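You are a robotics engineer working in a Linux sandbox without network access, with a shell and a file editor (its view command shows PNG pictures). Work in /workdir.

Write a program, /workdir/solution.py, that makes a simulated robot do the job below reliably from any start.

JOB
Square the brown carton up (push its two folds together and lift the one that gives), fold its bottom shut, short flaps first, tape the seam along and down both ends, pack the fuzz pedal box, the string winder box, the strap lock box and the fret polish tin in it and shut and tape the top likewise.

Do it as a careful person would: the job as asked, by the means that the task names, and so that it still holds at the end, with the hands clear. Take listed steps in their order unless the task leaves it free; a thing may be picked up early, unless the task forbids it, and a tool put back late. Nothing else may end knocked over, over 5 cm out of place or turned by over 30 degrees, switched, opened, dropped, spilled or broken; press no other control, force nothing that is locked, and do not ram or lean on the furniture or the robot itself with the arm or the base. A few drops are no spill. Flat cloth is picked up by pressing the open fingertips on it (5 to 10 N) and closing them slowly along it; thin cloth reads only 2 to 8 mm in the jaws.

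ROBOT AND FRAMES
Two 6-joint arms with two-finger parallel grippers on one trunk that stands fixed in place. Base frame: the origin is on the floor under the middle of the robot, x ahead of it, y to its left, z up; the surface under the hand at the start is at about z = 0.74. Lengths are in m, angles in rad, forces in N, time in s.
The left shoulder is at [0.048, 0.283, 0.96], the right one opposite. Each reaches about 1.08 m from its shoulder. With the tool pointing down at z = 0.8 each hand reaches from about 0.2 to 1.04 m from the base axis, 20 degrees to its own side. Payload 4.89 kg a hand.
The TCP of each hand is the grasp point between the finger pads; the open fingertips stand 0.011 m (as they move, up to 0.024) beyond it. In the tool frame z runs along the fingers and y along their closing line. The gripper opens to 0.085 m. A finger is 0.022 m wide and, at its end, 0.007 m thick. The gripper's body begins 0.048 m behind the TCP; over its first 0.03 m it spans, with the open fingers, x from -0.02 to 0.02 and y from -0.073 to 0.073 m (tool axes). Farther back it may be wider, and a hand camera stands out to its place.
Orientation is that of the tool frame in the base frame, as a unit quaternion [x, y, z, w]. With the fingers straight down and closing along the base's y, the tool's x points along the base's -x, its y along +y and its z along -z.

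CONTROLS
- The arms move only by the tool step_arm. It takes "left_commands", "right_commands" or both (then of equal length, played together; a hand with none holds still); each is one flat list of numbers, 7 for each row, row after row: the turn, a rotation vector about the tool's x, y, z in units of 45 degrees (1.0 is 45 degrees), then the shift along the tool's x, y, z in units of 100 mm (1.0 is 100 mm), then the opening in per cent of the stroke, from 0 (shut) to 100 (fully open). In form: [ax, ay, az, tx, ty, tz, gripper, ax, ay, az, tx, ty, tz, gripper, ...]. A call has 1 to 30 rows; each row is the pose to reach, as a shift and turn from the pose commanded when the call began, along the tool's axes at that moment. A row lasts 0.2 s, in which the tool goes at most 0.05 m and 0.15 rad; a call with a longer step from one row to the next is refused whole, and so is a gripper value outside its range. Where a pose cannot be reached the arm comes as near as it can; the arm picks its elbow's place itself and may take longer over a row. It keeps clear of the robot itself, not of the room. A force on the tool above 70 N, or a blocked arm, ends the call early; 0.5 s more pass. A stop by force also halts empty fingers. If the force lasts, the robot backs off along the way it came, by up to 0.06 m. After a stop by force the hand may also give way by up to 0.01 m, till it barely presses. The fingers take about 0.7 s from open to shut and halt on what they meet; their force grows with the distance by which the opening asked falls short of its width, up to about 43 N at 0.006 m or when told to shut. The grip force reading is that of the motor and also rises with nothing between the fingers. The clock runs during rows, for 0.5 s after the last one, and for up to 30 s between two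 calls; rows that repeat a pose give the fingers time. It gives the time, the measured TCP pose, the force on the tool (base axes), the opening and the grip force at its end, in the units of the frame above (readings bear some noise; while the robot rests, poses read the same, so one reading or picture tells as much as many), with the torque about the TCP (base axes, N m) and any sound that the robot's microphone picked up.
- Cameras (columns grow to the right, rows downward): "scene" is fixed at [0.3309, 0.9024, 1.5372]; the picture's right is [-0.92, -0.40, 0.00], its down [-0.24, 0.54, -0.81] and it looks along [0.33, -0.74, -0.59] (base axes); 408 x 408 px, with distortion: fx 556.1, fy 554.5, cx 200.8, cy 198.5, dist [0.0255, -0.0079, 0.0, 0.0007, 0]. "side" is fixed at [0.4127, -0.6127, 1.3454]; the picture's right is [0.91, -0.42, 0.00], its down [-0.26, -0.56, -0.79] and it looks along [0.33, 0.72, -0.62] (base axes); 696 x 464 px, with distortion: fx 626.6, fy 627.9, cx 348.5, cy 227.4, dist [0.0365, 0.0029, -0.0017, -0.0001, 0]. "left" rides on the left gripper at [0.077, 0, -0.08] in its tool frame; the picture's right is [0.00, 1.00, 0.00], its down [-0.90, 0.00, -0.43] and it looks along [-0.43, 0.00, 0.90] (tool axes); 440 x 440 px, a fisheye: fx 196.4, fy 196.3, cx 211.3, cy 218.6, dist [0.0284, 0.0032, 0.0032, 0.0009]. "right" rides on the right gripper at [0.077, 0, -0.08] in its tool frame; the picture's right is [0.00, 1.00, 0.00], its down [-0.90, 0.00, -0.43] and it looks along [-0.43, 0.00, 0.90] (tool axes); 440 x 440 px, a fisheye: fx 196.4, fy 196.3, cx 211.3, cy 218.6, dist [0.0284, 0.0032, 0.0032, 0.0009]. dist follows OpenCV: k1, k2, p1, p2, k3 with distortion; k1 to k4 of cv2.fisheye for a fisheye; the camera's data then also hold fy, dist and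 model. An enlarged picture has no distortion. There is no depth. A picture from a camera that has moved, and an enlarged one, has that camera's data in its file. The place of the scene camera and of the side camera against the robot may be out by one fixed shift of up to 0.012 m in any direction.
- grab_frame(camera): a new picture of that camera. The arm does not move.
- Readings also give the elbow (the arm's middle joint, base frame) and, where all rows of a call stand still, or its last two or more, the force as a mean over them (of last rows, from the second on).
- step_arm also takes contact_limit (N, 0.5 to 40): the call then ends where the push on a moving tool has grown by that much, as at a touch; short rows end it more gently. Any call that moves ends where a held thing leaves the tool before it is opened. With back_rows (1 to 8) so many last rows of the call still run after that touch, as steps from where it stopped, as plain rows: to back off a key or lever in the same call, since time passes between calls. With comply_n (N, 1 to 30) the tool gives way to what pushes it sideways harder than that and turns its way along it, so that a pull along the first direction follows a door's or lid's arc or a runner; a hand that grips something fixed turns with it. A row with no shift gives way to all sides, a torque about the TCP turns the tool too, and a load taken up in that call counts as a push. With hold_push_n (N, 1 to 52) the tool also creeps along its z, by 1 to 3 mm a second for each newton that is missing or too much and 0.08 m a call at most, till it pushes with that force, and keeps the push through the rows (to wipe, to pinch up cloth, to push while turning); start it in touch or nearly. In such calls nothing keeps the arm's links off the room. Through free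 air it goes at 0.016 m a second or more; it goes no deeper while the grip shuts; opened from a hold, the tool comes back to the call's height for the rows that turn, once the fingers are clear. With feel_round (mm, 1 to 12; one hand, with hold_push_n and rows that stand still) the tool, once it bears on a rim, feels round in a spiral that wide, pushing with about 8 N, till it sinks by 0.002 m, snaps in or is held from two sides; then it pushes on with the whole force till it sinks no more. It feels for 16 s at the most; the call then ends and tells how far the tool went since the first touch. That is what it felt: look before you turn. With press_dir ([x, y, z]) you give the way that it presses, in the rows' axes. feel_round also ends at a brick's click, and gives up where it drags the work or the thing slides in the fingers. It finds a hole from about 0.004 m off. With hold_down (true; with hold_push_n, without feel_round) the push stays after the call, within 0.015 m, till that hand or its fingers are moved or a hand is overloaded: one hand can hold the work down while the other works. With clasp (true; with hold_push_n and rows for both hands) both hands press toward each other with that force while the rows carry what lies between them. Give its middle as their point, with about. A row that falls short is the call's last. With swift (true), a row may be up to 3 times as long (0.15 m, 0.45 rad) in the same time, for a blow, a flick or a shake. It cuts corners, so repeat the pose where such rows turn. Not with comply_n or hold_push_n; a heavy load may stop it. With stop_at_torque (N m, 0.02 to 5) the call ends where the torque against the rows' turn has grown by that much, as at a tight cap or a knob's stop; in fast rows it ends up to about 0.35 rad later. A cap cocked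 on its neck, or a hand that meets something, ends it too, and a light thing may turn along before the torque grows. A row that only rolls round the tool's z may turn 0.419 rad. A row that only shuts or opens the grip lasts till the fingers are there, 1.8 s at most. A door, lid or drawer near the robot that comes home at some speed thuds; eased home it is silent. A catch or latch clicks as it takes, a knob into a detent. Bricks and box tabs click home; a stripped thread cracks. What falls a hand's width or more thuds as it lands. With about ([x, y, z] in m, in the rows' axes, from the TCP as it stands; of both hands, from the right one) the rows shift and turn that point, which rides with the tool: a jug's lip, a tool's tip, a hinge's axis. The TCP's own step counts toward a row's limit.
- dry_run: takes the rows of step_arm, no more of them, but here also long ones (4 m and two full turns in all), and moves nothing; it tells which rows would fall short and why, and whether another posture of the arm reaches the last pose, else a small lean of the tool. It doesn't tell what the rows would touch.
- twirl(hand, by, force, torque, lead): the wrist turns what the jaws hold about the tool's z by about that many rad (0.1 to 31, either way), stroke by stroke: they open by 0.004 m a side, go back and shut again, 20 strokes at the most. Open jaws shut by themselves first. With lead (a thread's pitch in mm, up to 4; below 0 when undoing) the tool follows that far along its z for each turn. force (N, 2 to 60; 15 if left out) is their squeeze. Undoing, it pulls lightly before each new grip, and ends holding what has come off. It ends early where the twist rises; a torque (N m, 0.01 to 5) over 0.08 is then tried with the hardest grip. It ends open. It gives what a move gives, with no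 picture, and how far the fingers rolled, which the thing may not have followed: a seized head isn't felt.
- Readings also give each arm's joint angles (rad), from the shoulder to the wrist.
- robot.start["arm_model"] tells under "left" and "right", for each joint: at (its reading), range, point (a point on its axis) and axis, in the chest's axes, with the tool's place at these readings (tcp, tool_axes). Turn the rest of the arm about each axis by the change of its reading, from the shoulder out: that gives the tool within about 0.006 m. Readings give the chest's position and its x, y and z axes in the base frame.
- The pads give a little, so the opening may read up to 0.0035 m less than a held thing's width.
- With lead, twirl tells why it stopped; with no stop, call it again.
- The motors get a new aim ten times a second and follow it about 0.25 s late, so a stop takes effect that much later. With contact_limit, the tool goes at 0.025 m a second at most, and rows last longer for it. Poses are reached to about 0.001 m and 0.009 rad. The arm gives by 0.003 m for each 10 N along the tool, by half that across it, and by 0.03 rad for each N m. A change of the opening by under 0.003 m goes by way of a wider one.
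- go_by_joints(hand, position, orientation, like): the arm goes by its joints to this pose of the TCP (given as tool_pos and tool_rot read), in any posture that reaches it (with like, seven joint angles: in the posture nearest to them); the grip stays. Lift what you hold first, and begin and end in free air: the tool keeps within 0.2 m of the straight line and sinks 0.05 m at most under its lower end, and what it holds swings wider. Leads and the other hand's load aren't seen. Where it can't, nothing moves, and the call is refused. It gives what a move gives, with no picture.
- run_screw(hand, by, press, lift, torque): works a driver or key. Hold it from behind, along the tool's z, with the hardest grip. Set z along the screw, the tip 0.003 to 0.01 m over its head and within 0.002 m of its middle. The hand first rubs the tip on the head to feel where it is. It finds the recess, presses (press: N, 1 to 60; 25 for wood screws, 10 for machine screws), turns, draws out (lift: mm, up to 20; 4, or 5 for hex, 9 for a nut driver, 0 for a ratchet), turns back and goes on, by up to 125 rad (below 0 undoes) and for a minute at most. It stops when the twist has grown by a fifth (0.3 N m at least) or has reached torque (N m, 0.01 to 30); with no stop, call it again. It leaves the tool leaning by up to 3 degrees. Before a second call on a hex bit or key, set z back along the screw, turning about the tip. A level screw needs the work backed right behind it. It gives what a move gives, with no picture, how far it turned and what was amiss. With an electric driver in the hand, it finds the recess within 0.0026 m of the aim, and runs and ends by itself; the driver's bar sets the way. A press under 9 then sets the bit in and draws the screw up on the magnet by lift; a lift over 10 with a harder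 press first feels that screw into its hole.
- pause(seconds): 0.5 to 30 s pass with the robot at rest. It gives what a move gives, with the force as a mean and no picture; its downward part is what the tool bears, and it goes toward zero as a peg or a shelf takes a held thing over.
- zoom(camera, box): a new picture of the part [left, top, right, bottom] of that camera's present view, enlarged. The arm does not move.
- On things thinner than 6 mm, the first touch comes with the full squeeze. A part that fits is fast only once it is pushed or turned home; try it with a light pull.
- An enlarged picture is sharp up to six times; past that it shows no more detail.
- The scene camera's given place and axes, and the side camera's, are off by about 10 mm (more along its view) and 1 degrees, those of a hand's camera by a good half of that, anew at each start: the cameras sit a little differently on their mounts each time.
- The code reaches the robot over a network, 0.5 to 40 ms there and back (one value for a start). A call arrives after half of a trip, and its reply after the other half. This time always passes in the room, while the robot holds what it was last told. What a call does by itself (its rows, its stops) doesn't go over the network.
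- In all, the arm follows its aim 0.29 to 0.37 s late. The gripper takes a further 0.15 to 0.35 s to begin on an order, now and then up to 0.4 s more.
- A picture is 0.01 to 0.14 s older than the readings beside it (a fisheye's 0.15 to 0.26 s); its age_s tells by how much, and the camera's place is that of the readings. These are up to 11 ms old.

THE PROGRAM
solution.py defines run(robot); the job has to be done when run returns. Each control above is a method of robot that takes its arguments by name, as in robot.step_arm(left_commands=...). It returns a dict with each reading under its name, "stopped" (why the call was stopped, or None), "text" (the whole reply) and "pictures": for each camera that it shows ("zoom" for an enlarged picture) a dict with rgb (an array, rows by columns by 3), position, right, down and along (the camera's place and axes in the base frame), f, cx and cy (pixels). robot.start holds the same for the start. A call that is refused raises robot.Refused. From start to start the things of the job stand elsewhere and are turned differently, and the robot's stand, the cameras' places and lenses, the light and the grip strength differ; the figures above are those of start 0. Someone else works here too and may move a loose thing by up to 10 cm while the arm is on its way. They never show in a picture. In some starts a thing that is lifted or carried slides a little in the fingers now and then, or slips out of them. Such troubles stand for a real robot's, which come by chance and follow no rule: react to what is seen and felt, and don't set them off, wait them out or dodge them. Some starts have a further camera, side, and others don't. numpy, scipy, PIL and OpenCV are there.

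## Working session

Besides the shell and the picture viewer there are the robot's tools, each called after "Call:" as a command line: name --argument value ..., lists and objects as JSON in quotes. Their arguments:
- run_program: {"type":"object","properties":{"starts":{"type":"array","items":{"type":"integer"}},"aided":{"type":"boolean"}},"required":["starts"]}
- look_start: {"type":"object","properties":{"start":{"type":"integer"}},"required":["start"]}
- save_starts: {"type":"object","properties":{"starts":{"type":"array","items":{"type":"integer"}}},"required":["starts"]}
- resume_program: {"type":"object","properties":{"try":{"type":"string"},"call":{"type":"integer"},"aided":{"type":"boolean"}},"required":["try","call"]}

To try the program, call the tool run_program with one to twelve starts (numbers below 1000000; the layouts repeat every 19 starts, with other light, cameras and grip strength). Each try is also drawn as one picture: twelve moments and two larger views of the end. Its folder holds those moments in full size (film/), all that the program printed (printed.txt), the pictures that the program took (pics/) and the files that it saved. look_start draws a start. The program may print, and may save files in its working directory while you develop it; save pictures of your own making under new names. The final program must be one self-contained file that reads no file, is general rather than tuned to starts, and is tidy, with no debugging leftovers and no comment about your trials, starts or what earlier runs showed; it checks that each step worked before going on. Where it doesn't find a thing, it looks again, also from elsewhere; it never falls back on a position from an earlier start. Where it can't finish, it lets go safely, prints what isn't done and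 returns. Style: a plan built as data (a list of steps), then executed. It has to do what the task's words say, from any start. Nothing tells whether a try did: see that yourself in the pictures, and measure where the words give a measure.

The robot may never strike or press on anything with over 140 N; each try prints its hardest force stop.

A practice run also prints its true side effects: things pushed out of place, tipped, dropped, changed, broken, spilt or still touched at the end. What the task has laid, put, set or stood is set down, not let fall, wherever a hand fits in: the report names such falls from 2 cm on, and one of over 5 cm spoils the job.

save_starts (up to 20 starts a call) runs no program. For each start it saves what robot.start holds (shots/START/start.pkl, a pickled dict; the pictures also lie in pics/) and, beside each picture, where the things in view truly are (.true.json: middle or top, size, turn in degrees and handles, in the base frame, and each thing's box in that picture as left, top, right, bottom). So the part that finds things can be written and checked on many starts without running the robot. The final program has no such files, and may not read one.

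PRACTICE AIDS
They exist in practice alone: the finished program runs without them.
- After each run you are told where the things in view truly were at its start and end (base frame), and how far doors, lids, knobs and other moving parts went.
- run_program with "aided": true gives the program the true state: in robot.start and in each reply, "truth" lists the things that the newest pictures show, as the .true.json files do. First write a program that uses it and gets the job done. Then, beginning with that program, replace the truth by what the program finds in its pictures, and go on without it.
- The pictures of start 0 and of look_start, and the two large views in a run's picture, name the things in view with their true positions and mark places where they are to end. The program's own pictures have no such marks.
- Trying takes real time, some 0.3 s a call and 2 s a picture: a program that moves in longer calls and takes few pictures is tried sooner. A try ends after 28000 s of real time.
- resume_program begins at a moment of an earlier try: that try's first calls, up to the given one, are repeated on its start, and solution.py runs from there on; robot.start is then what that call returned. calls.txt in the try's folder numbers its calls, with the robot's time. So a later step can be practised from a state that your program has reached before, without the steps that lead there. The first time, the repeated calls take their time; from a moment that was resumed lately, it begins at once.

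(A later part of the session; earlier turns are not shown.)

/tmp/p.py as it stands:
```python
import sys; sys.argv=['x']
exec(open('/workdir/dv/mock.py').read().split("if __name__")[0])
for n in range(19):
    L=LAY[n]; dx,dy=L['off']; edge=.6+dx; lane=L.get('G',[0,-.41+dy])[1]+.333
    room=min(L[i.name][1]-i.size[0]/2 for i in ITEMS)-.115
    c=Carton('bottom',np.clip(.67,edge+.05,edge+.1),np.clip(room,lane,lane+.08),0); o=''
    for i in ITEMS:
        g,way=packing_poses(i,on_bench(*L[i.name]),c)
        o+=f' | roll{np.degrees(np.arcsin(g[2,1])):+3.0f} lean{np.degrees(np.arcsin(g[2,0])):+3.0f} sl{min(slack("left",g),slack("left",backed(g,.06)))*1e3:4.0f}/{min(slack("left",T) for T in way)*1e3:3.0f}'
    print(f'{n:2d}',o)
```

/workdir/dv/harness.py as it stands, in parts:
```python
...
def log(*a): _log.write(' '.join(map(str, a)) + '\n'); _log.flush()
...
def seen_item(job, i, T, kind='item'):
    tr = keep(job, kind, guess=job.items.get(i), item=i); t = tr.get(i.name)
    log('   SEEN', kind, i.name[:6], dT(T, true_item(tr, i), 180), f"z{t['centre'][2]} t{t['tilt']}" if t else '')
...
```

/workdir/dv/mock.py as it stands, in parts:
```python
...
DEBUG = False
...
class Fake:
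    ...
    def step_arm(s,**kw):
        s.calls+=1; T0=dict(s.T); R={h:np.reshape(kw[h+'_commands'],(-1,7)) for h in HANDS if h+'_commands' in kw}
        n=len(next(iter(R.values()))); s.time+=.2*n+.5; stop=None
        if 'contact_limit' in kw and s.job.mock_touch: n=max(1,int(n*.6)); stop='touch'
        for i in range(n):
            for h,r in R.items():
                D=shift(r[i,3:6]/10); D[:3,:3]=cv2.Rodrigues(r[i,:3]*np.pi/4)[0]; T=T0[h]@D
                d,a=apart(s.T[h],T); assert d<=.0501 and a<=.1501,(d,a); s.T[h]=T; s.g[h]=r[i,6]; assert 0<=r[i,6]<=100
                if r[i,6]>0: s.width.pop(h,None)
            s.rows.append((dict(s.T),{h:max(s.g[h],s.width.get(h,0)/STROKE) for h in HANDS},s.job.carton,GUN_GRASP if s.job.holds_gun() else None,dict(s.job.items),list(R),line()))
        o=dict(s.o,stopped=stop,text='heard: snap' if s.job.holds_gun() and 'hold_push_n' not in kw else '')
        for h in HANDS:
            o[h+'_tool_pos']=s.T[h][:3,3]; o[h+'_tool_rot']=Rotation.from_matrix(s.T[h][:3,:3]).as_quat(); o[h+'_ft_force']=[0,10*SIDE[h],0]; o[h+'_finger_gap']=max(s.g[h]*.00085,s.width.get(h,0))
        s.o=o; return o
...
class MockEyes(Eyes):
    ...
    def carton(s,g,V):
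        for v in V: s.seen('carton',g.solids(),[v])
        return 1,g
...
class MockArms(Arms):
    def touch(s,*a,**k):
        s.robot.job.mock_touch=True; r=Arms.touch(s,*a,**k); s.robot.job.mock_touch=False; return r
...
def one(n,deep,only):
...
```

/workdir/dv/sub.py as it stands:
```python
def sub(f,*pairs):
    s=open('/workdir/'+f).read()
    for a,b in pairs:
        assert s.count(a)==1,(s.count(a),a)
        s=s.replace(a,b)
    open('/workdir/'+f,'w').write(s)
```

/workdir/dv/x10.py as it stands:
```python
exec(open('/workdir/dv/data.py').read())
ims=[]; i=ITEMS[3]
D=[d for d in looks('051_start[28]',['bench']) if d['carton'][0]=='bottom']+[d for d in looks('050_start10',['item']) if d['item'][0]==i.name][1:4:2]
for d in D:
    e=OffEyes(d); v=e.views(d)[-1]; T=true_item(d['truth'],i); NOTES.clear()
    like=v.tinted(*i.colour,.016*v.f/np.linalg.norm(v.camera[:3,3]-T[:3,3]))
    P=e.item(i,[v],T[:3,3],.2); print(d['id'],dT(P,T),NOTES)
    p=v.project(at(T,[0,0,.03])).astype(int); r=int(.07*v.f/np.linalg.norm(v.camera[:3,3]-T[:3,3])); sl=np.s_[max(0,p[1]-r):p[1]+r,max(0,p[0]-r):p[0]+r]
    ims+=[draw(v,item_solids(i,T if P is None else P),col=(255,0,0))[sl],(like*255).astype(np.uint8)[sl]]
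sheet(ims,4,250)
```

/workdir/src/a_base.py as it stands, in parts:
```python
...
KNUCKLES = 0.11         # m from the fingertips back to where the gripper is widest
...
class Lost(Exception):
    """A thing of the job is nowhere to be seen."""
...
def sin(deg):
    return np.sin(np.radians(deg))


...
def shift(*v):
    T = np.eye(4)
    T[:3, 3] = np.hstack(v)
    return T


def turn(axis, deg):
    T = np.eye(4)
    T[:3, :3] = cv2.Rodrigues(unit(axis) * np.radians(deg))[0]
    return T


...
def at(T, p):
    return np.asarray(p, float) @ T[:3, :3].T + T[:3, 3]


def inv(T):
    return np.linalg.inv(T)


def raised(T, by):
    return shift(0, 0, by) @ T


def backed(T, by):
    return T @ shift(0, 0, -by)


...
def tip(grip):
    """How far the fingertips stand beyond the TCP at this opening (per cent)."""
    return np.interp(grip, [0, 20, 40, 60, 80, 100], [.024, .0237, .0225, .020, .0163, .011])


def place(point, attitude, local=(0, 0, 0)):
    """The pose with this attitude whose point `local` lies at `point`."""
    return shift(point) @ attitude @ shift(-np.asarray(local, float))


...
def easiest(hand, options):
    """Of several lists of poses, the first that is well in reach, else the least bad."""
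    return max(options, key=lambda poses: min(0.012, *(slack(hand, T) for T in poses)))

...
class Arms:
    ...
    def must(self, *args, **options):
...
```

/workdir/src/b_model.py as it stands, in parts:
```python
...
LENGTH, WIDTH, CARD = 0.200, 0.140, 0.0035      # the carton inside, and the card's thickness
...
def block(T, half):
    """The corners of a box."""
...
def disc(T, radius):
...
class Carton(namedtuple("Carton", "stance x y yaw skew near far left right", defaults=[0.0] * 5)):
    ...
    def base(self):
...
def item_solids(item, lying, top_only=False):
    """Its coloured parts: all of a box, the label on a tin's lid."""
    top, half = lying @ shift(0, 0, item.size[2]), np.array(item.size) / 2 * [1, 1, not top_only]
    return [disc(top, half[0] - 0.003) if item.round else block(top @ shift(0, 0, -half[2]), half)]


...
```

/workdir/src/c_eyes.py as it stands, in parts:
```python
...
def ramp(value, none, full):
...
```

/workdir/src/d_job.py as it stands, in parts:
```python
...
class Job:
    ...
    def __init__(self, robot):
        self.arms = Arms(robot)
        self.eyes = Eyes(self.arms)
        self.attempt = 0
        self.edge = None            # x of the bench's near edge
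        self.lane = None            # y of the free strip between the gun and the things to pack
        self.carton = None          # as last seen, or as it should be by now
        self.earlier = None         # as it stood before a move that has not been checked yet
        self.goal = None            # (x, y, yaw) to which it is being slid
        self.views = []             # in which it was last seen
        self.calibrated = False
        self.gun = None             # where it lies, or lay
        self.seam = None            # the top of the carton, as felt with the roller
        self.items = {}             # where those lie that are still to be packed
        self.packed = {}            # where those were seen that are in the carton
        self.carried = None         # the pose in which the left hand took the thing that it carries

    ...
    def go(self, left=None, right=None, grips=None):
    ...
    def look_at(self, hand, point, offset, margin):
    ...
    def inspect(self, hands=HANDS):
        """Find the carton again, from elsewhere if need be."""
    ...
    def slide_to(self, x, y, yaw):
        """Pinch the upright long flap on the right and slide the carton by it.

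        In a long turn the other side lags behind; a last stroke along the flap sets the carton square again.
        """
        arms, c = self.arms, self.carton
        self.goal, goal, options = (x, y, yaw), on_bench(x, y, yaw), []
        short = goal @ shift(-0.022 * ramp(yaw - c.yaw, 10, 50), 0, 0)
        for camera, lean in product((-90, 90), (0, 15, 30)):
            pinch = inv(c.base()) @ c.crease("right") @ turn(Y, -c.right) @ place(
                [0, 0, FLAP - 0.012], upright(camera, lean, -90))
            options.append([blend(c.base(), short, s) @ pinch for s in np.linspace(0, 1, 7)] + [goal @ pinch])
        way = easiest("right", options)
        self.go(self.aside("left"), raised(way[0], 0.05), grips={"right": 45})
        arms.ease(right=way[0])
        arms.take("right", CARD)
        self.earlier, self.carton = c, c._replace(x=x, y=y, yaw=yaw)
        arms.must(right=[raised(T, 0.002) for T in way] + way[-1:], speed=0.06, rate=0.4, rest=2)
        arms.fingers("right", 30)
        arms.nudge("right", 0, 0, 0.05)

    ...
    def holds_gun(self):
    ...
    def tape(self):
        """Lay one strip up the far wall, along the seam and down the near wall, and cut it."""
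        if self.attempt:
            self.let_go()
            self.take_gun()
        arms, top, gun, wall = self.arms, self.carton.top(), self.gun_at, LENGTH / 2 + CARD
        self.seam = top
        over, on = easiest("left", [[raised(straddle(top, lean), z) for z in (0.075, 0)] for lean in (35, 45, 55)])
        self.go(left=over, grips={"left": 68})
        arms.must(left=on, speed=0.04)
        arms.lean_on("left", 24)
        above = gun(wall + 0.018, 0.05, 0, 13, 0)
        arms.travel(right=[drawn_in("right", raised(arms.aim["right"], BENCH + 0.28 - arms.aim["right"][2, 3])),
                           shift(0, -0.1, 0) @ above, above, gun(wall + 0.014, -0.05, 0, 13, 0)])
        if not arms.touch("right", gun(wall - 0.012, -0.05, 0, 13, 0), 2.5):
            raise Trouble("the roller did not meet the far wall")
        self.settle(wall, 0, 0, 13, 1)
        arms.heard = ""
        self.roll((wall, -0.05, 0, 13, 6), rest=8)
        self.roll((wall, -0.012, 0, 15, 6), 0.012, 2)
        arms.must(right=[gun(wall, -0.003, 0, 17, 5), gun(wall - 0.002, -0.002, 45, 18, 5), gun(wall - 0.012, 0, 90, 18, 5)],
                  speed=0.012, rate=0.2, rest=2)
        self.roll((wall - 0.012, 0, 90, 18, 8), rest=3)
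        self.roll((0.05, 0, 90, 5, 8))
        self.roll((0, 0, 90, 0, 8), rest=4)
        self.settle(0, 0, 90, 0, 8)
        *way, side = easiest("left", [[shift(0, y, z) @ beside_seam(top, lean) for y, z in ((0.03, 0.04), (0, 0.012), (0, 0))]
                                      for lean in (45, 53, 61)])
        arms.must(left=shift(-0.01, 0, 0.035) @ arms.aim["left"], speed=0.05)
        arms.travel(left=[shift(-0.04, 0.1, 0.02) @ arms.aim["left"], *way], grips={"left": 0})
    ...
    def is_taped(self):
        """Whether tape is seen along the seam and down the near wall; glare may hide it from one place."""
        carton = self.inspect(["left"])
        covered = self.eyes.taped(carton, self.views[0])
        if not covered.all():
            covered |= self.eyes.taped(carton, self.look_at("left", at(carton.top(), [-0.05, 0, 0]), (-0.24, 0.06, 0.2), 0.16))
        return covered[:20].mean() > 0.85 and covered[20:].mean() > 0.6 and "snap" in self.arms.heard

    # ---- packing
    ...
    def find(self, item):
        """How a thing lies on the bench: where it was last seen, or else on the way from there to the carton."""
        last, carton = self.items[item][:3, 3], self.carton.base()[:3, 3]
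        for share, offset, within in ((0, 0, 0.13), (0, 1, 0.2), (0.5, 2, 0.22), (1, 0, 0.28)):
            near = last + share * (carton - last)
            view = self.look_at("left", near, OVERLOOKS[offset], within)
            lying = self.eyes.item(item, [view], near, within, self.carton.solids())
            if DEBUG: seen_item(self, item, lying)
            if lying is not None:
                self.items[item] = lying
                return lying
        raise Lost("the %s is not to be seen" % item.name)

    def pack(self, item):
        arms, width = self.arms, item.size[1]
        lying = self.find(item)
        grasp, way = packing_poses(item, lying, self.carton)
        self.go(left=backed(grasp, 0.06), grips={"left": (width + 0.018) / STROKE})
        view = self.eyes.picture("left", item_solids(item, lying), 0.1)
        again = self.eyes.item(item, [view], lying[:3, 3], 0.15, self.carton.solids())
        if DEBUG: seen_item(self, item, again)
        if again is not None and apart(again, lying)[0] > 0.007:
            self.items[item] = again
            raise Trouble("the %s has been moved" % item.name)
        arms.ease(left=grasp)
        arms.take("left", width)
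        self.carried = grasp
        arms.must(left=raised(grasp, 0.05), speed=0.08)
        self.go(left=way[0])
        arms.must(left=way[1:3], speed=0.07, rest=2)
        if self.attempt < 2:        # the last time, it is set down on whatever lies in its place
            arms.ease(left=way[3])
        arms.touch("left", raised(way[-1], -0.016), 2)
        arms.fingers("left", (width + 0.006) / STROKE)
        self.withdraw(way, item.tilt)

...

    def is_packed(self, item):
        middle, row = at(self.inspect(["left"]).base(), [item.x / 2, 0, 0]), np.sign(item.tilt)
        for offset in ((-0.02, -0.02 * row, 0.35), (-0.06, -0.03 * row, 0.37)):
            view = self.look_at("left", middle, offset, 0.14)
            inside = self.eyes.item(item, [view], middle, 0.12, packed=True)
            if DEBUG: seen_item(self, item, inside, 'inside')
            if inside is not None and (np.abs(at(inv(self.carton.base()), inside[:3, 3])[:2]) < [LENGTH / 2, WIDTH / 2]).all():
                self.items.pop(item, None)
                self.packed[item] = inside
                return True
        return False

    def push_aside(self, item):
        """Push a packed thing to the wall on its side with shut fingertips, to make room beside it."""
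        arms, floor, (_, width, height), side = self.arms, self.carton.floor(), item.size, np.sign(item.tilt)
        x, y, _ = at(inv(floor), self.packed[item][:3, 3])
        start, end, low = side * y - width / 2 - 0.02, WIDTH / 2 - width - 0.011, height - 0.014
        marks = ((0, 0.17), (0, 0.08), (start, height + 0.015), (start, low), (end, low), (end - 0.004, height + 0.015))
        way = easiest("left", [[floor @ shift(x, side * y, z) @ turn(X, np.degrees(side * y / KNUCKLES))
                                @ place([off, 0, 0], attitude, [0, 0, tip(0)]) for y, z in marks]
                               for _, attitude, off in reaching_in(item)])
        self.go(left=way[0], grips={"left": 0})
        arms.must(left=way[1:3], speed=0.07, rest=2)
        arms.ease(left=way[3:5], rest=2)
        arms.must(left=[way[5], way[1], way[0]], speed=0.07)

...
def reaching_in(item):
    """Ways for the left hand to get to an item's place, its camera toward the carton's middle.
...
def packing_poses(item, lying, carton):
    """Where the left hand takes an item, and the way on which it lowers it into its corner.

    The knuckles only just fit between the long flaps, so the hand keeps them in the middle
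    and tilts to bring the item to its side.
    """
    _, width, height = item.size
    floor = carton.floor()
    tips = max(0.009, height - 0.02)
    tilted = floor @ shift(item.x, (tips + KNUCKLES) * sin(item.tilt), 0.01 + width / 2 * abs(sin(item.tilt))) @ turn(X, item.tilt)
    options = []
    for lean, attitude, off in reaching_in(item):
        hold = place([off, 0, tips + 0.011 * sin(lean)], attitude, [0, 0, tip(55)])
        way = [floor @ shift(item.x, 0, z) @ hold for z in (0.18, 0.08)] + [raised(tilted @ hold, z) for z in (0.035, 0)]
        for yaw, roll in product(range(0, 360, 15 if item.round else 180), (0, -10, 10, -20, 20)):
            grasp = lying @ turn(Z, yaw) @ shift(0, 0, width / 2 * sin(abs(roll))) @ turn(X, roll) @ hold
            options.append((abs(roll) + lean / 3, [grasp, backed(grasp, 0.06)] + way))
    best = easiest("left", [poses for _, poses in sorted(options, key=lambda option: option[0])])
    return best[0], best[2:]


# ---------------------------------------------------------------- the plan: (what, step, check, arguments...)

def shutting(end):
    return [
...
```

View /workdir/v/a.png

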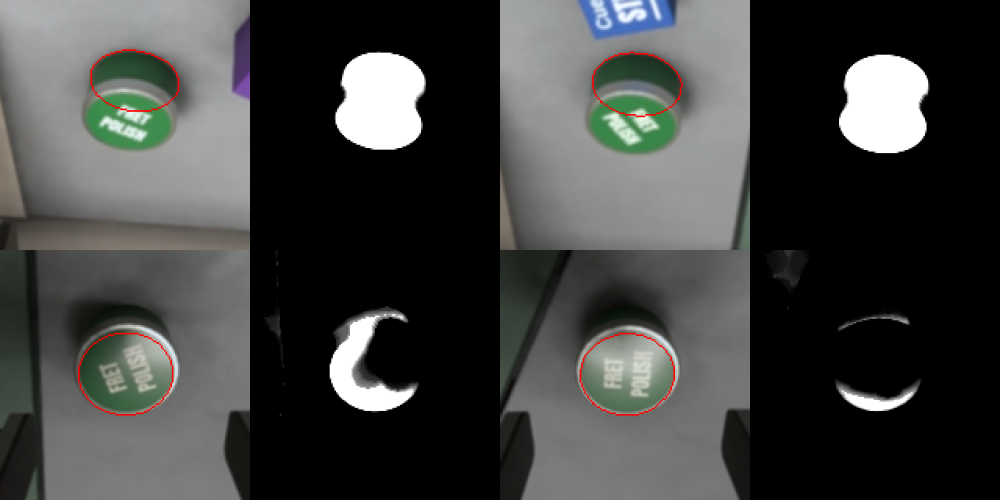

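```bash
cd /workdir; cat > /tmp/e.py <<'E'
exec(open('/workdir/dv/sub.py').read())
sub('src/b_model.py',
('''    """Its coloured parts: all of a box, the label on a tin's lid."""
    top, half = lying @ shift(0, 0, item.size[2]), np.array(item.size) / 2 * [1, 1, not top_only]
    return [disc(top, half[0] - 0.003) if item.round else block(top @ shift(0, 0, -half[2]), half)]
''','''    """Its coloured parts: all of a box; of a tin, the label on the lid and the body under the lid's rim."""
    top, half = lying @ shift(0, 0, item.size[2]), np.array(item.size) / 2 * [1, 1, not top_only]
    if not item.round:
        return [block(top @ shift(0, 0, -half[2]), half)]
    body = np.vstack([disc(lying @ shift(0, 0, z), half[0] - 0.001) for z in (0, item.size[2] - 0.011)])
    return [disc(top, half[0] - 0.003)] + [body] * (not top_only)
'''))
s=open('/workdir/src/d_job.py').read()
a=s.index('    options = []\n    for lean, attitude, off'); b=s.index('# ---------------------------------------------------------------- the plan')
s=s[:a]+'''    options = []
    for (lean, attitude, off), roll, pitch in product(reaching_in(item), (0, -11, 11), (0, -12, 12, -24, 24)):
        hold = place([off, 0, tips + 0.011 * sin(lean)], attitude, [0, 0, tip(55)])
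        askew = shift(off, 0, tips) @ turn(X, roll) @ turn(Y, pitch) @ shift(-off, 0, -tips) @ hold
        way = [floor @ shift(item.x, 0, z) @ hold for z in (0.18, 0.08)]
        way += [raised(tilted @ hold, z + length / 2 * sin(abs(pitch))) for z in (0.035, 0)]
        for yaw in range(0, 360, 20 if item.round else 180):
            grasp = lying @ turn(Z, yaw) @ shift(0, 0, 0.02 * sin(abs(roll))) @ askew
            options.append((1.5 * abs(roll) + abs(pitch) + lean / 3, [grasp, backed(grasp, 0.06)] + way))
    grasp, _, *way = easiest("left", [poses for _, poses in sorted(options, key=lambda option: option[0])])
    return grasp, way


'''+s[b:]
a=s.index('    def is_packed'); b=s.index('    def push_aside')
s=s[:a]+'''    def is_packed(self, item):
        """Whether a thing is seen in the carton; or, as glare may hide it, went in and is nowhere on the bench."""
        middle, row = at(self.inspect(["left"]).base(), [item.x / 2, 0, 0]), np.sign(item.tilt)
        for offset in ((-0.02, -0.02 * row, 0.35), (-2 * item.x, -0.03 * row, 0.35), (-0.02, -0.1 * row, 0.35)):
            view = self.look_at("left", middle, offset, 0.14)
            inside = self.eyes.item(item, [view], middle, 0.12, packed=True)
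            if DEBUG: seen_item(self, item, inside, 'inside')
            if inside is not None and (np.abs(at(inv(self.carton.base()), inside[:3, 3])[:2]) < [LENGTH / 2, WIDTH / 2]).all():
                self.packed[item] = inside
                return True
        return item in self.packed and self.find(item) is None

'''+s[b:]
open('/workdir/src/d_job.py','w').write(s)
sub('src/d_job.py',
('''    _, width, height = item.size
    floor = carton.floor()''','''    length, width, height = item.size
    floor = carton.floor()'''),
('''    and tilts to bring the item to its side.
''','''    and tilts to bring the item to its side. An item that lies far off is taken a little askew.
'''),
('''                return lying
        raise Lost("the %s is not to be seen" % item.name)
''','''                return lying
        return None
'''),
('''        """How a thing lies on the bench: where it was last seen, or else on the way from there to the carton."""''',
'''        """How a thing lies on the bench, where it was last seen or on the way from there to the carton; or None."""'''),
('''        lying = self.find(item)
        grasp, way''','''        lying = self.find(item)
        if lying is None:
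            raise Lost("the %s is not to be seen" % item.name)
        self.packed.pop(item, None)
        grasp, way'''),
('''        self.go(left=way[0])
        arms.must(left=way[1:3], speed=0.07, rest=2)
        if self.attempt''','''        self.go(left=way[0])
        self.packed[item] = self.carton.base() @ shift(item.x, KNUCKLES * sin(item.tilt), 0)
        arms.must(left=way[1:3], speed=0.07, rest=2)
        if self.attempt'''),
('arms.touch("left", raised(way[-1], -0.016), 2)','arms.touch("left", raised(way[-1], -0.02), 2)'),
('''# where those lie that are still to be packed''','''# where the things to pack were last seen on the bench'''),
('''# where those were seen that are in the carton''','''# where those are that went into the carton'''),
('-0.022 * ramp(yaw - c.yaw, 10, 50)','-0.042 * ramp(yaw - c.yaw, 10, 50)'),
('''        self.roll((wall, -0.012, 0, 15, 6), 0.012, 2)
''','''        self.roll((wall, -0.012, 0, 15, 6), 0.012, 2)
        self.unrolled = "rip" in arms.heard
'''),
('''        self.seam = top
''','''        self.seam, self.unrolled = top, False
'''),
('''        self.items = {} ''','''        self.unrolled = False       # whether tape was heard to unroll on the far wall, which no camera sees
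        self.items = {} '''),
('''        return covered[:20].mean() > 0.85 and covered[20:].mean() > 0.6 and "snap" in self.arms.heard
''','''        return self.unrolled and covered[:20].mean() > 0.85 and covered[20:].mean() > 0.6 and "snap" in self.arms.heard
'''),
)
sub('dv/mock.py',("'heard: snap' if s.job.holds_gun() and 'hold_push_n' not in kw else ''","'heard: snap' if s.job.holds_gun() and 'hold_push_n' not in kw else 'heard: rip'"),
("dict(s.job.items),list(R)","{i:T for i,T in s.job.items.items() if i not in s.job.packed},list(R)"))
E
python3 /tmp/e.py; python3 /tmp/p.py | grep -E "roll[+-][12]|lean.(2|3)|^ ?(2|12) "; python3 dv/x10.py; cat > /tmp/q.py <<'E'
import sys; sys.argv=['x']
exec(open('/workdir/dv/mock.py').read().split("if __name__")[0])
_i=MockEyes.item; cnt=[0]
def item(s,i,V,near,within,*a,packed=False):
    T=_i(s,i,V,near,within,*a,packed=packed)
    if packed:
        cnt[0]+=1
        return T@shift(0,np.sign(i.tilt)*.005,0) if cnt[0]%3==0 else None
    return T
MockEyes.item=item
for n in (2,7,12,13,17): one(n,'D' if n==12 else '',[17,19,20,22])
E
python3 /tmp/q.py | cut -c1-250
```

```text
 2  | roll +0 lean-12 sl  95/ 53 | roll +0 lean-12 sl  85/ 55 | roll +0 lean +0 sl 110/ 53 | roll +0 lean+24 sl  33/ 55
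12  | roll +0 lean-18 sl  96/ 30 | roll +0 lean-12 sl  77/ 13 | roll +0 lean +0 sl 115/ 28 | roll +0 lean+24 sl  17/ 25
14  | roll +0 lean-12 sl 109/ 65 | roll +0 lean-30 sl  13/ 90 | roll +0 lean +0 sl 108/ 34 | roll +0 lean +0 sl  63/ 38
051s2/179 (955,40) y-24 err(-2.4,1.3) -86.8 ['spot 0.66 1']
051s8/174 (913,84) y-6 err(-0.7,3.3) -38.7 ['spot 0.75 1']
050s10/254 NONE ['spot 0.24 1']
050s10/278 NONE ['spot 0.00 0']
12 17 pack the fuzz  466l:link/C7+1 466l:link/C10+2 468l:link/C7-0 468l:link/C10+2 469l:link/C7-0 469l:link/C10+2 469l:link/C6+3 470l:link/C7+0 470l:link/C6+1 470l:link/C10+2 478l:link/C7+0 478l:link/C6+1 478l:link/C10+2 480l:link/C7+1 480l:link/C10+
12 19 pack the strin 466l:link/C10+2 468l:link/C10+1 469l:link/C10+1 469l:link/C9+4 470l:link/C10+1 470l:link/C9+2 478l:link/C10+1 478l:link/C9+2 480l:link/C10+1 480l:link/C7+3
12 20 pack the strap 466l:link/C10+2 466l:pad/C9+4 468l:link/C10+2 468l:pad/C9+4 468l:link/C9+2 469l:link/C9+2 469l:link/C10+2 469l:pad/C9+4 470l:link/C9-1 470l:link/C10+0 470l:pad/C9+1 478l:link/C9-1 478l:link/C10-1 478l:pad/C9+1
12 22 pack the fret  466l:link/C7+2 468l:link/C7+1 469l:link/C7+1 469l:link/C6+3 470l:link/C6+0 470l:link/C7+0 470l:link/C10+4 478l:link/C6+0 478l:link/C7+0 478l:link/C10+4 480l:link/C7+2 480l:link/C10+2
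   only partly in view strap lock box 0.875
```

```bash
cd /workdir; ./mk; cat > dv/sum <<'E'
#!/bin/bash
# sum RUN: short report for each start
cd /workdir; for d in runs/$1*; do echo "$d $(tail -1 $d/log.txt) $(grep -c '^\[' $d/log.txt) moves"; grep -E "^!!|CRASH" $d/log.txt | grep -v "packed, shut\|Not done" | cut -c1-170
echo "   $(sed -n '/== 4 /,/== 10/p' $d/log.txt | grep -E 'SEEN 0' | awk '{printf "%s ", $6}') end $(grep 'SEEN 0' $d/log.txt | tail -1 | awk '{print $6}') | minshare $(grep 'SEEN 0' $d/log.txt | awk '{print $2}' | sort | head -1) | NONE $(grep -E 'SEEN (item|inside|gun).*NONE' $d/log.txt | awk '{printf "%s-%s ",$2,$3}') | $(grep taped $d/log.txt | grep -v '!!' | grep '\.' | awk '{printf "%s ",$2}')"; done
E
chmod +x dv/sum
```

```text
(no output)
```

Call:
run_program --starts '[21,31,22,24,28,30,26,23,34,37]' --aided true

```text
start 21: the program ran to its end; ended at 1120 s after 379 calls; force stops 0; side effects: none; picture: runs/052_start21/film.png
truly, at the start (base frame, m): brown carton middle [0.756, -0.158, 0.742], turned -85.0 degrees; fuzz pedal box middle [0.882, 0.14, 0.761], turned 153.0 degrees; brown carton inside top [0.712, -0.162, 0.813], turned -85.0 degrees; string winder box middle [0.838, 0.02, 0.755], turned -78.0 degrees; strap lock box middle [0.697, 0.024, 0.753], turned -117.0 degrees; fret polish tin middle [0.957, 0.039, 0.755], turned 63.0 degrees; bridge saddle middle [0.54, 0.205, 0.749], turned -90.0 degrees; bass knob middle [0.596, 0.205, 0.749], turned -90.0 degrees; bridge saddle middle [0.54, 0.26, 0.749], turned -90.0 degrees; bridge thumb nut middle [0.596, 0.26, 0.75], turned -90.0 degrees; brown carton back bottom flap middle [0.682, -0.305, 0.751], turned to 0.0 degrees (shut 90.0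, open 0.0); brown carton right bottom flap middle [0.689, -0.335, 0.744], turned to -0.0 degrees (shut 90.0, open 0.0); brown carton back wall middle [0.768, -0.298, 0.751], turned to 178.0 degrees (shut 90.0, open 0.0); bass knob middle [0.652, 0.26, 0.749], turned -90.0 degrees; brown carton right wall middle [0.771, -0.328, 0.744], turned to 2.0 degrees (shut 90.0, open 0.0); bridge saddle middle [0.54, 0.315, 0.749], turned -90.0 degrees
truly, at the end (base frame, m): brown carton middle [0.699, -0.302, 0.792], turned 158.0 degrees; fuzz pedal box middle [0.776, -0.211, 0.768], turned 158.0 degrees; brown carton inside top [0.727, -0.236, 0.748], turned 158.0 degrees; string winder box middle [0.75, -0.28, 0.762], turned -23.0 degrees; strap lock box middle [0.656, -0.256, 0.76], turned 155.0 degrees; fret polish tin middle [0.694, -0.196, 0.762], turned 48.0 degrees; brown carton front top flap middle [0.713, -0.27, 0.843], turned to 90.2 degrees (shut 90.0, open 0.0); brown carton back top flap middle [0.736, -0.201, 0.843], turned to 90.3 degrees (shut 90.0, open 0.0); brown carton right top flap middle [0.664, -0.209, 0.839], turned to 89.9 degrees (shut 90.0, open 0.0); brown carton left top flap middle [0.785, -0.262, 0.839], turned to 89.9 degrees (shut 90.0, open 0.0); brown carton back wall middle [0.749, -0.168, 0.792], turned to 92.3 degrees (shut 90.0, open 0.0); brown carton right wall middle [0.63, -0.196, 0.792], turned to 87.7 degrees (shut 90.0, open 0.0); brown carton left wall middle [0.818, -0.274, 0.792], turned to 87.7 degrees (shut 90.0, open 0.0); brown carton front bottom flap middle [0.713, -0.27, 0.742], turned to 90.0 degrees (shut 90.0, open 0.0); brown carton back bottom flap middle [0.736, -0.201, 0.742], turned to 90.0 degrees (shut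 90.0, open 0.0); brown carton left bottom flap middle [0.785, -0.262, 0.745], turned to 89.7 degrees (shut 90.0, open 0.0)
truly, parts that move: brown carton back bottom flap turns from 90 (shut) to 0 (open) degrees: 0 at the start, -0.9 to 90.3 on the way, 90 at the end; brown carton right bottom flap turns from 90 (shut) to 0 (open) degrees: -0 at the start, -0 to 113.6 on the way, 89.7 at the end; brown carton back wall turns from 90 (shut) to 0 (open) degrees: 178 at the start, 46.2 to 178 on the way, 92.3 at the end; brown carton right wall turns from 90 (shut) to 0 (open) degrees: 2 at the start, 2 to 133.8 on the way, 87.7 at the end; brown carton left wall turns from 90 (shut) to 0 (open) degrees: 2 at the start, 2 to 133.8 on the way, 87.7 at the end; brown carton left top flap turns from 90 (shut) to 0 (open) degrees: 0 at the start, 0 to 116.4 on the way, 89.9 at the end; brown carton left bottom flap turns from 90 (shut) to 0 (open) degrees: 0 at the start, 0 to 114.2 on the way, 89.7 at the end; brown carton right top flap turns from 90 (shut) to 0 (open) degrees: -0 at the start, -0 to 119.2 on the way, 89.9 at the end
The carton is packed, shut and taped.

start 31: the program ran to its end; ended at 1417 s after 471 calls; force stops 0; side effects: none; picture: runs/052_start31/film.png
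truly, at the start (base frame, m): brown carton middle [0.718, -0.23, 0.742], turned -88.0 degrees; fuzz pedal box middle [0.79, -0.061, 0.761], turned -15.0 degrees; brown carton inside top [0.674, -0.232, 0.813], turned -88.0 degrees; string winder box middle [0.826, 0.07, 0.755], turned 63.0 degrees; strap lock box middle [0.674, 0.029, 0.753], turned -131.0 degrees; fret polish tin middle [0.947, 0.005, 0.755], turned 91.0 degrees; bass knob middle [0.596, 0.155, 0.749], turned -90.0 degrees; bridge saddle middle [0.54, 0.155, 0.749], turned -90.0 degrees; bridge thumb nut middle [0.596, 0.21, 0.75], turned -90.0 degrees; bass knob middle [0.652, 0.21, 0.749], turned -90.0 degrees; brown carton back bottom flap middle [0.638, -0.373, 0.751], turned to 0.0 degrees (shut 90.0, open 0.0); bridge saddle middle [0.54, 0.21, 0.749], turned -90.0 degrees; brown carton right bottom flap middle [0.643, -0.403, 0.744], turned to -0.0 degrees (shut 90.0, open 0.0); brown carton back wall middle [0.724, -0.37, 0.751], turned to 178.0 degrees (shut 90.0, open 0.0); brown carton right wall middle [0.725, -0.4, 0.744], turned to 2.0 degrees (shut 90.0, open 0.0); bridge thumb nut middle [0.596, 0.265, 0.75], turned -90.0 degrees
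truly, at the end (base frame, m): brown carton middle [0.71, -0.33, 0.792], turned 158.0 degrees; fuzz pedal box middle [0.789, -0.239, 0.768], turned -22.0 degrees; brown carton inside top [0.737, -0.264, 0.748], turned 158.0 degrees; string winder box middle [0.765, -0.309, 0.762], turned -22.0 degrees; strap lock box middle [0.669, -0.286, 0.76], turned 158.0 degrees; fret polish tin middle [0.705, -0.223, 0.762], turned 61.0 degrees; brown carton front top flap middle [0.724, -0.297, 0.843], turned to 90.2 degrees (shut 90.0, open 0.0); brown carton back top flap middle [0.751, -0.23, 0.843], turned to 90.3 degrees (shut 90.0, open 0.0); brown carton right top flap middle [0.676, -0.239, 0.839], turned to 89.9 degrees (shut 90.0, open 0.0); brown carton left top flap middle [0.799, -0.289, 0.839], turned to 89.9 degrees (shut 90.0, open 0.0); brown carton back wall middle [0.765, -0.197, 0.792], turned to 90.0 degrees (shut 90.0, open 0.0); brown carton right wall middle [0.643, -0.225, 0.792], turned to 90.0 degrees (shut 90.0, open 0.0); brown carton left wall middle [0.832, -0.303, 0.792], turned to 90.0 degrees (shut 90.0, open 0.0); red tape gun middle [0.762, -0.585, 0.769], turned -15.0 degrees; brown carton front bottom flap middle [0.724, -0.297, 0.742], turned to 90.0 degrees (shut 90.0, open 0.0); brown carton back bottom flap middle [0.751, -0.23, 0.742], turned to 90.0 degrees (shut 90.0, open 0.0)
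truly, parts that move: brown carton back bottom flap turns from 90 (shut) to 0 (open) degrees: 0 at the start, -1.4 to 90.4 on the way, 90 at the end; brown carton right bottom flap turns from 90 (shut) to 0 (open) degrees: -0 at the start, -0.1 to 112.8 on the way, 89.7 at the end; brown carton back wall turns from 90 (shut) to 0 (open) degrees: 178 at the start, 46.8 to 178 on the way, 90 at the end; brown carton right wall turns from 90 (shut) to 0 (open) degrees: 2 at the start, 2 to 133.2 on the way, 90 at the end; brown carton front bottom flap turns from 90 (shut) to 0 (open) degrees: 0 at the start, -1.3 to 90.4 on the way, 90 at the end; brown carton left wall turns from 90 (shut) to 0 (open) degrees: 2 at the start, 2 to 133.2 on the way, 90 at the end; brown carton left top flap turns from 90 (shut) to 0 (open) degrees: 0 at the start, -0.1 to 116.8 on the way, 89.9 at the end; brown carton left bottom flap turns from 90 (shut) to 0 (open) degrees: 0 at the start, 0 to 113.9 on the way, 89.7 at the end
pack the strap lock box: the left hand did not get hold
tape the top: what the right hand held slipped out
The carton is packed, shut and taped.

start 22: the program ran to its end; ended at 555 s after 183 calls; force stops 0; side effects: none; picture: runs/052_start22/film.png
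truly, at the start (base frame, m): brown carton middle [0.763, -0.08, 0.742], turned -90.0 degrees; fuzz pedal box middle [0.7, 0.09, 0.761], turned 0.0 degrees; brown carton inside top [0.718, -0.08, 0.813], turned -90.0 degrees; string winder box middle [0.815, 0.076, 0.755], turned -90.0 degrees; strap lock box middle [0.892, 0.174, 0.753], turned 130.0 degrees; fret polish tin middle [0.63, 0.202, 0.755], turned -30.0 degrees; bass knob middle [0.652, 0.36, 0.749], turned -90.0 degrees; bass knob middle [0.652, 0.415, 0.749], turned -90.0 degrees; bridge thumb nut middle [0.596, 0.36, 0.75], turned -90.0 degrees; bass knob middle [0.596, 0.305, 0.749], turned -90.0 degrees; bridge thumb nut middle [0.596, 0.415, 0.75], turned -90.0 degrees; thumb rest middle [0.76, 0.385, 0.749], turned 0.0 degrees; bass knob middle [0.652, 0.47, 0.749], turned -90.0 degrees; bridge saddle middle [0.54, 0.36, 0.749], turned -90.0 degrees; bridge saddle middle [0.54, 0.305, 0.749], turned -90.0 degrees; bridge thumb nut middle [0.596, 0.47, 0.75], turned -90.0 degrees
truly, at the end (base frame, m): brown carton middle [0.714, -0.185, 0.792], turned 179.0 degrees; fuzz pedal box middle [0.7, 0.09, 0.761], turned 0.0 degrees; brown carton inside top [0.715, -0.113, 0.748], turned 179.0 degrees; string winder box middle [0.815, 0.076, 0.755], turned -90.0 degrees; strap lock box middle [0.892, 0.174, 0.753], turned 130.0 degrees; fret polish tin middle [0.63, 0.202, 0.755], turned -30.0 degrees; brown carton front top flap middle [0.714, -0.185, 0.879], turned to 0.6 degrees (shut 90.0, open 0.0); brown carton back top flap middle [0.71, -0.042, 0.879], turned to 1.2 degrees (shut 90.0, open 0.0); brown carton right top flap middle [0.611, -0.112, 0.875], turned to 0.1 degrees (shut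 90.0, open 0.0); brown carton left top flap middle [0.814, -0.114, 0.875], turned to 0.0 degrees (shut 90.0, open 0.0); brown carton back wall middle [0.71, -0.041, 0.792], turned to 92.4 degrees (shut 90.0, open 0.0); brown carton right wall middle [0.611, -0.112, 0.792], turned to 87.6 degrees (shut 90.0, open 0.0); brown carton left wall middle [0.814, -0.114, 0.792], turned to 87.6 degrees (shut 90.0, open 0.0); brown carton front bottom flap middle [0.715, -0.149, 0.742], turned to 90.1 degrees (shut 90.0, open 0.0); brown carton back bottom flap middle [0.71, -0.077, 0.742], turned to 90.0 degrees (shut 90.0, open 0.0); brown carton right bottom flap middle [0.646, -0.111, 0.745], turned to 89.8 degrees (shut 90.0, open 0.0)
truly, parts that move: brown carton back bottom flap turns from 90 (shut) to 0 (open) degrees: 0 at the start, -1.4 to 90.3 on the way, 90 at the end; brown carton back wall turns from 90 (shut) to 0 (open) degrees: 178 at the start, 46.6 to 178 on the way, 92.4 at the end; brown carton left wall turns from 90 (shut) to 0 (open) degrees: 2 at the start, 2 to 133.4 on the way, 87.6 at the end; brown carton left top flap turns from 90 (shut) to 0 (open) degrees: 0 at the start, 0 to 0 on the way, 0 at the end; brown carton left bottom flap turns from 90 (shut) to 0 (open) degrees: 0 at the start, 0 to 114.9 on the way, 89.8 at the end; brown carton back top flap turns from 90 (shut) to 0 (open) degrees: 0 at the start, 0 to 2 on the way, 1.2 at the end; brown carton front top flap turns from 90 (shut) to 0 (open) degrees: 0 at the start, -0.2 to 1.7 on the way, 0.6 at the end; brown carton front bottom flap turns from 90 (shut) to 0 (open) degrees: 0 at the start, 0 to 90.3 on the way, 90.1 at the end
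Stopped at 'find the things to pack': it did not work in three goes.
Not done: find the things to pack; slide the carton toward them; pack the fuzz pedal box; make room beside the fuzz pedal box; pack the string winder box; pack the strap lock box; make room beside the strap lock box; pack the fret polish tin; turn the carton for taping its top; fold the far short flap of the top; fold the near short flap of the top; fold the long flaps of the top; take the tape gun for the top; tape the top; put the tape gun back after the top.

start 24: the program ran to its end; ended at 1142 s after 385 calls; force stops 0; side effects: none; picture: runs/052_start24/film.png
truly, at the start (base frame, m): brown carton middle [0.763, -0.08, 0.742], turned -90.0 degrees; fuzz pedal box middle [0.7, 0.09, 0.761], turned 0.0 degrees; brown carton inside top [0.718, -0.08, 0.813], turned -90.0 degrees; string winder box middle [0.897, 0.135, 0.755], turned -77.0 degrees; strap lock box middle [0.703, 0.228, 0.753], turned 76.0 degrees; fret polish tin middle [0.808, 0.146, 0.755], turned -55.0 degrees; bass knob middle [0.652, 0.36, 0.749], turned -90.0 degrees; bass knob middle [0.652, 0.415, 0.749], turned -90.0 degrees; thumb rest middle [0.76, 0.385, 0.749], turned 0.0 degrees; bridge thumb nut middle [0.596, 0.36, 0.75], turned -90.0 degrees; bridge thumb nut middle [0.596, 0.415, 0.75], turned -90.0 degrees; bass knob middle [0.652, 0.47, 0.749], turned -90.0 degrees; bass knob middle [0.596, 0.305, 0.749], turned -90.0 degrees; control plate middle [0.78, 0.452, 0.752], turned 0.0 degrees; brown carton back bottom flap middle [0.677, -0.22, 0.751], turned to 0.0 degrees (shut 90.0, open 0.0); bridge thumb nut middle [0.596, 0.47, 0.75], turned -90.0 degrees
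truly, at the end (base frame, m): brown carton middle [0.719, -0.183, 0.792], turned 168.0 degrees; fuzz pedal box middle [0.779, -0.079, 0.768], turned -12.0 degrees; brown carton inside top [0.734, -0.113, 0.748], turned 168.0 degrees; string winder box middle [0.765, -0.152, 0.762], turned -12.0 degrees; strap lock box middle [0.668, -0.146, 0.76], turned -13.0 degrees; fret polish tin middle [0.697, -0.08, 0.762], turned -70.0 degrees; brown carton front top flap middle [0.726, -0.148, 0.843], turned to 90.2 degrees (shut 90.0, open 0.0); brown carton back top flap middle [0.735, -0.076, 0.843], turned to 90.3 degrees (shut 90.0, open 0.0); brown carton right top flap middle [0.666, -0.097, 0.839], turned to 90.0 degrees (shut 90.0, open 0.0); brown carton left top flap middle [0.795, -0.127, 0.839], turned to 89.9 degrees (shut 90.0, open 0.0); brown carton back wall middle [0.743, -0.041, 0.792], turned to 92.7 degrees (shut 90.0, open 0.0); brown carton right wall middle [0.631, -0.091, 0.792], turned to 87.3 degrees (shut 90.0, open 0.0); brown carton left wall middle [0.831, -0.133, 0.792], turned to 87.3 degrees (shut 90.0, open 0.0); brown carton front bottom flap middle [0.726, -0.148, 0.742], turned to 90.0 degrees (shut 90.0, open 0.0); brown carton back bottom flap middle [0.735, -0.076, 0.742], turned to 90.0 degrees (shut 90.0, open 0.0); red tape gun middle [0.814, -0.423, 0.769], turned 6.0 degrees
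truly, parts that move: brown carton back bottom flap turns from 90 (shut) to 0 (open) degrees: 0 at the start, -1.5 to 90.4 on the way, 90 at the end; brown carton right bottom flap turns from 90 (shut) to 0 (open) degrees: -0 at the start, -0 to 113 on the way, 89.7 at the end; brown carton back wall turns from 90 (shut) to 0 (open) degrees: 178 at the start, 47.1 to 178 on the way, 92.7 at the end; brown carton right wall turns from 90 (shut) to 0 (open) degrees: 2 at the start, 2 to 132.9 on the way, 87.3 at the end; brown carton left wall turns from 90 (shut) to 0 (open) degrees: 2 at the start, 2 to 132.9 on the way, 87.3 at the end; brown carton left top flap turns from 90 (shut) to 0 (open) degrees: 0 at the start, -0.1 to 117 on the way, 89.9 at the end; brown carton left bottom flap turns from 90 (shut) to 0 (open) degrees: 0 at the start, 0 to 113.8 on the way, 89.7 at the end; brown carton right top flap turns from 90 (shut) to 0 (open) degrees: -0 at the start, -0 to 118.6 on the way, 90 at the end
pack the strap lock box: what the left hand held slipped out
The carton is packed, shut and taped.

start 28: the program ran to its end; ended at 1099 s after 364 calls; force stops 0; side effects: none; picture: runs/052_start28/film.png
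truly, at the start (base frame, m): brown carton middle [0.763, -0.13, 0.742], turned -90.0 degrees; fuzz pedal box middle [0.708, 0.059, 0.761], turned 159.0 degrees; brown carton inside top [0.718, -0.13, 0.813], turned -90.0 degrees; string winder box middle [0.858, 0.059, 0.755], turned 167.0 degrees; strap lock box middle [0.644, 0.187, 0.753], turned 117.0 degrees; fret polish tin middle [0.834, 0.167, 0.755], turned 97.0 degrees; bass knob middle [0.652, 0.31, 0.749], turned -90.0 degrees; brown carton back bottom flap middle [0.677, -0.27, 0.751], turned to 0.0 degrees (shut 90.0, open 0.0); bridge thumb nut middle [0.596, 0.31, 0.75], turned -90.0 degrees; bass knob middle [0.596, 0.255, 0.749], turned -90.0 degrees; bass knob middle [0.652, 0.365, 0.749], turned -90.0 degrees; brown carton right bottom flap middle [0.681, -0.3, 0.744], turned to -0.0 degrees (shut 90.0, open 0.0); bridge thumb nut middle [0.596, 0.365, 0.75], turned -90.0 degrees; bridge saddle middle [0.54, 0.31, 0.749], turned -90.0 degrees; bridge saddle middle [0.54, 0.255, 0.749], turned -90.0 degrees; thumb rest middle [0.76, 0.335, 0.749], turned 0.0 degrees
truly, at the end (base frame, m): brown carton middle [0.728, -0.242, 0.792], turned 168.0 degrees; fuzz pedal box middle [0.786, -0.137, 0.768], turned 168.0 degrees; brown carton inside top [0.743, -0.172, 0.748], turned 168.0 degrees; string winder box middle [0.774, -0.21, 0.762], turned 168.0 degrees; strap lock box middle [0.675, -0.205, 0.76], turned 167.0 degrees; fret polish tin middle [0.701, -0.138, 0.762], turned 69.0 degrees; brown carton back top flap middle [0.744, -0.135, 0.843], turned to 90.3 degrees (shut 90.0, open 0.0); brown carton front top flap middle [0.736, -0.207, 0.843], turned to 90.2 degrees (shut 90.0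, open 0.0); brown carton right top flap middle [0.675, -0.156, 0.839], turned to 90.0 degrees (shut 90.0, open 0.0); brown carton left top flap middle [0.805, -0.186, 0.839], turned to 89.9 degrees (shut 90.0, open 0.0); brown carton back wall middle [0.752, -0.1, 0.792], turned to 92.5 degrees (shut 90.0, open 0.0); brown carton right wall middle [0.64, -0.15, 0.792], turned to 87.5 degrees (shut 90.0, open 0.0); brown carton left wall middle [0.84, -0.191, 0.792], turned to 87.5 degrees (shut 90.0, open 0.0); brown carton back bottom flap middle [0.744, -0.135, 0.742], turned to 90.0 degrees (shut 90.0, open 0.0); brown carton front bottom flap middle [0.736, -0.207, 0.742], turned to 90.0 degrees (shut 90.0, open 0.0); red tape gun middle [0.815, -0.47, 0.769], turned 5.0 degrees
truly, parts that move: brown carton back bottom flap turns from 90 (shut) to 0 (open) degrees: 0 at the start, -1.4 to 90.3 on the way, 90 at the end; brown carton right bottom flap turns from 90 (shut) to 0 (open) degrees: -0 at the start, -0 to 113.1 on the way, 89.7 at the end; brown carton back wall turns from 90 (shut) to 0 (open) degrees: 178 at the start, 48.4 to 178 on the way, 92.5 at the end; brown carton right wall turns from 90 (shut) to 0 (open) degrees: 2 at the start, 2 to 131.6 on the way, 87.5 at the end; brown carton left wall turns from 90 (shut) to 0 (open) degrees: 2 at the start, 2 to 131.6 on the way, 87.5 at the end; brown carton left top flap turns from 90 (shut) to 0 (open) degrees: 0 at the start, -0.1 to 116.2 on the way, 89.9 at the end; brown carton left bottom flap turns from 90 (shut) to 0 (open) degrees: 0 at the start, 0 to 115.2 on the way, 89.7 at the end; brown carton right top flap turns from 90 (shut) to 0 (open) degrees: -0 at the start, -0 to 119.2 on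 the way, 90 at the end
The carton is packed, shut and taped.

start 30: the program ran to its end; ended at 155 s after 54 calls; force stops 0; side effects: none; picture: runs/052_start30/film.png
truly, at the start (base frame, m): brown carton middle [0.763, -0.13, 0.742], turned -90.0 degrees; fuzz pedal box middle [0.7, 0.04, 0.761], turned 0.0 degrees; brown carton inside top [0.718, -0.13, 0.813], turned -90.0 degrees; string winder box middle [0.89, 0.11, 0.755], turned 7.0 degrees; strap lock box middle [0.647, 0.175, 0.753], turned 95.0 degrees; fret polish tin middle [0.768, 0.154, 0.755], turned 144.0 degrees; bass knob middle [0.652, 0.31, 0.749], turned -90.0 degrees; thumb rest middle [0.76, 0.335, 0.749], turned 0.0 degrees; bass knob middle [0.652, 0.365, 0.749], turned -90.0 degrees; bridge thumb nut middle [0.596, 0.31, 0.75], turned -90.0 degrees; bass knob middle [0.652, 0.42, 0.749], turned -90.0 degrees; bridge thumb nut middle [0.596, 0.365, 0.75], turned -90.0 degrees; control plate middle [0.78, 0.402, 0.752], turned 0.0 degrees; bass knob middle [0.596, 0.255, 0.749], turned -90.0 degrees; brown carton right bottom flap middle [0.681, -0.3, 0.744], turned to -0.0 degrees (shut 90.0, open 0.0); brown carton back bottom flap middle [0.677, -0.27, 0.751], turned to 0.0 degrees (shut 90.0, open 0.0)
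truly, at the end (base frame, m): brown carton middle [0.684, -0.15, 0.742], turned -90.0 degrees; fuzz pedal box middle [0.719, -0.005, 0.761], turned -25.0 degrees; brown carton inside top [0.639, -0.15, 0.813], turned -90.0 degrees; string winder box middle [0.89, 0.11, 0.755], turned 7.0 degrees; strap lock box middle [0.647, 0.175, 0.753], turned 95.0 degrees; fret polish tin middle [0.768, 0.154, 0.755], turned 144.0 degrees; brown carton left wall middle [0.684, -0.119, 0.748], turned to 2.0 degrees (shut 90.0, open 0.0); brown carton right wall middle [0.684, -0.32, 0.744], turned to 2.0 degrees (shut 90.0, open 0.0); brown carton left bottom flap middle [0.601, -0.119, 0.748], turned to 0.0 degrees (shut 90.0, open 0.0); brown carton right bottom flap middle [0.601, -0.32, 0.744], turned to 0.0 degrees (shut 90.0, open 0.0); brown carton back wall middle [0.684, -0.289, 0.751], turned to 178.0 degrees (shut 90.0, open 0.0); brown carton back bottom flap middle [0.598, -0.29, 0.751], turned to 0.0 degrees (shut 90.0, open 0.0); brown carton front bottom flap middle [0.597, -0.15, 0.742], turned to 0.1 degrees (shut 90.0, open 0.0); brown carton left top flap middle [0.766, -0.119, 0.748], turned to 0.4 degrees (shut 90.0, open 0.0); brown carton right top flap middle [0.766, -0.319, 0.744], turned to -0.0 degrees (shut 90.0, open 0.0); brown carton back top flap middle [0.77, -0.289, 0.751], turned to 0.0 degrees (shut 90.0, open 0.0)
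truly, parts that move: brown carton right bottom flap turns from 90 (shut) to 0 (open) degrees: -0 at the start, -0 to -0 on the way, 0 at the end; brown carton back bottom flap turns from 90 (shut) to 0 (open) degrees: 0 at the start, 0 to 0 on the way, 0 at the end; brown carton back wall turns from 90 (shut) to 0 (open) degrees: 178 at the start, 178 to 178 on the way, 178 at the end; brown carton right wall turns from 90 (shut) to 0 (open) degrees: 2 at the start, 2 to 2 on the way, 2 at the end; brown carton left wall turns from 90 (shut) to 0 (open) degrees: 2 at the start, 2 to 2 on the way, 2 at the end; brown carton left top flap turns from 90 (shut) to 0 (open) degrees: 0 at the start, 0 to 0.5 on the way, 0.4 at the end; brown carton right top flap turns from 90 (shut) to 0 (open) degrees: -0 at the start, -0 to -0 on the way, -0 at the end; brown carton left bottom flap turns from 90 (shut) to 0 (open) degrees: 0 at the start, 0 to 0 on the way, 0 at the end
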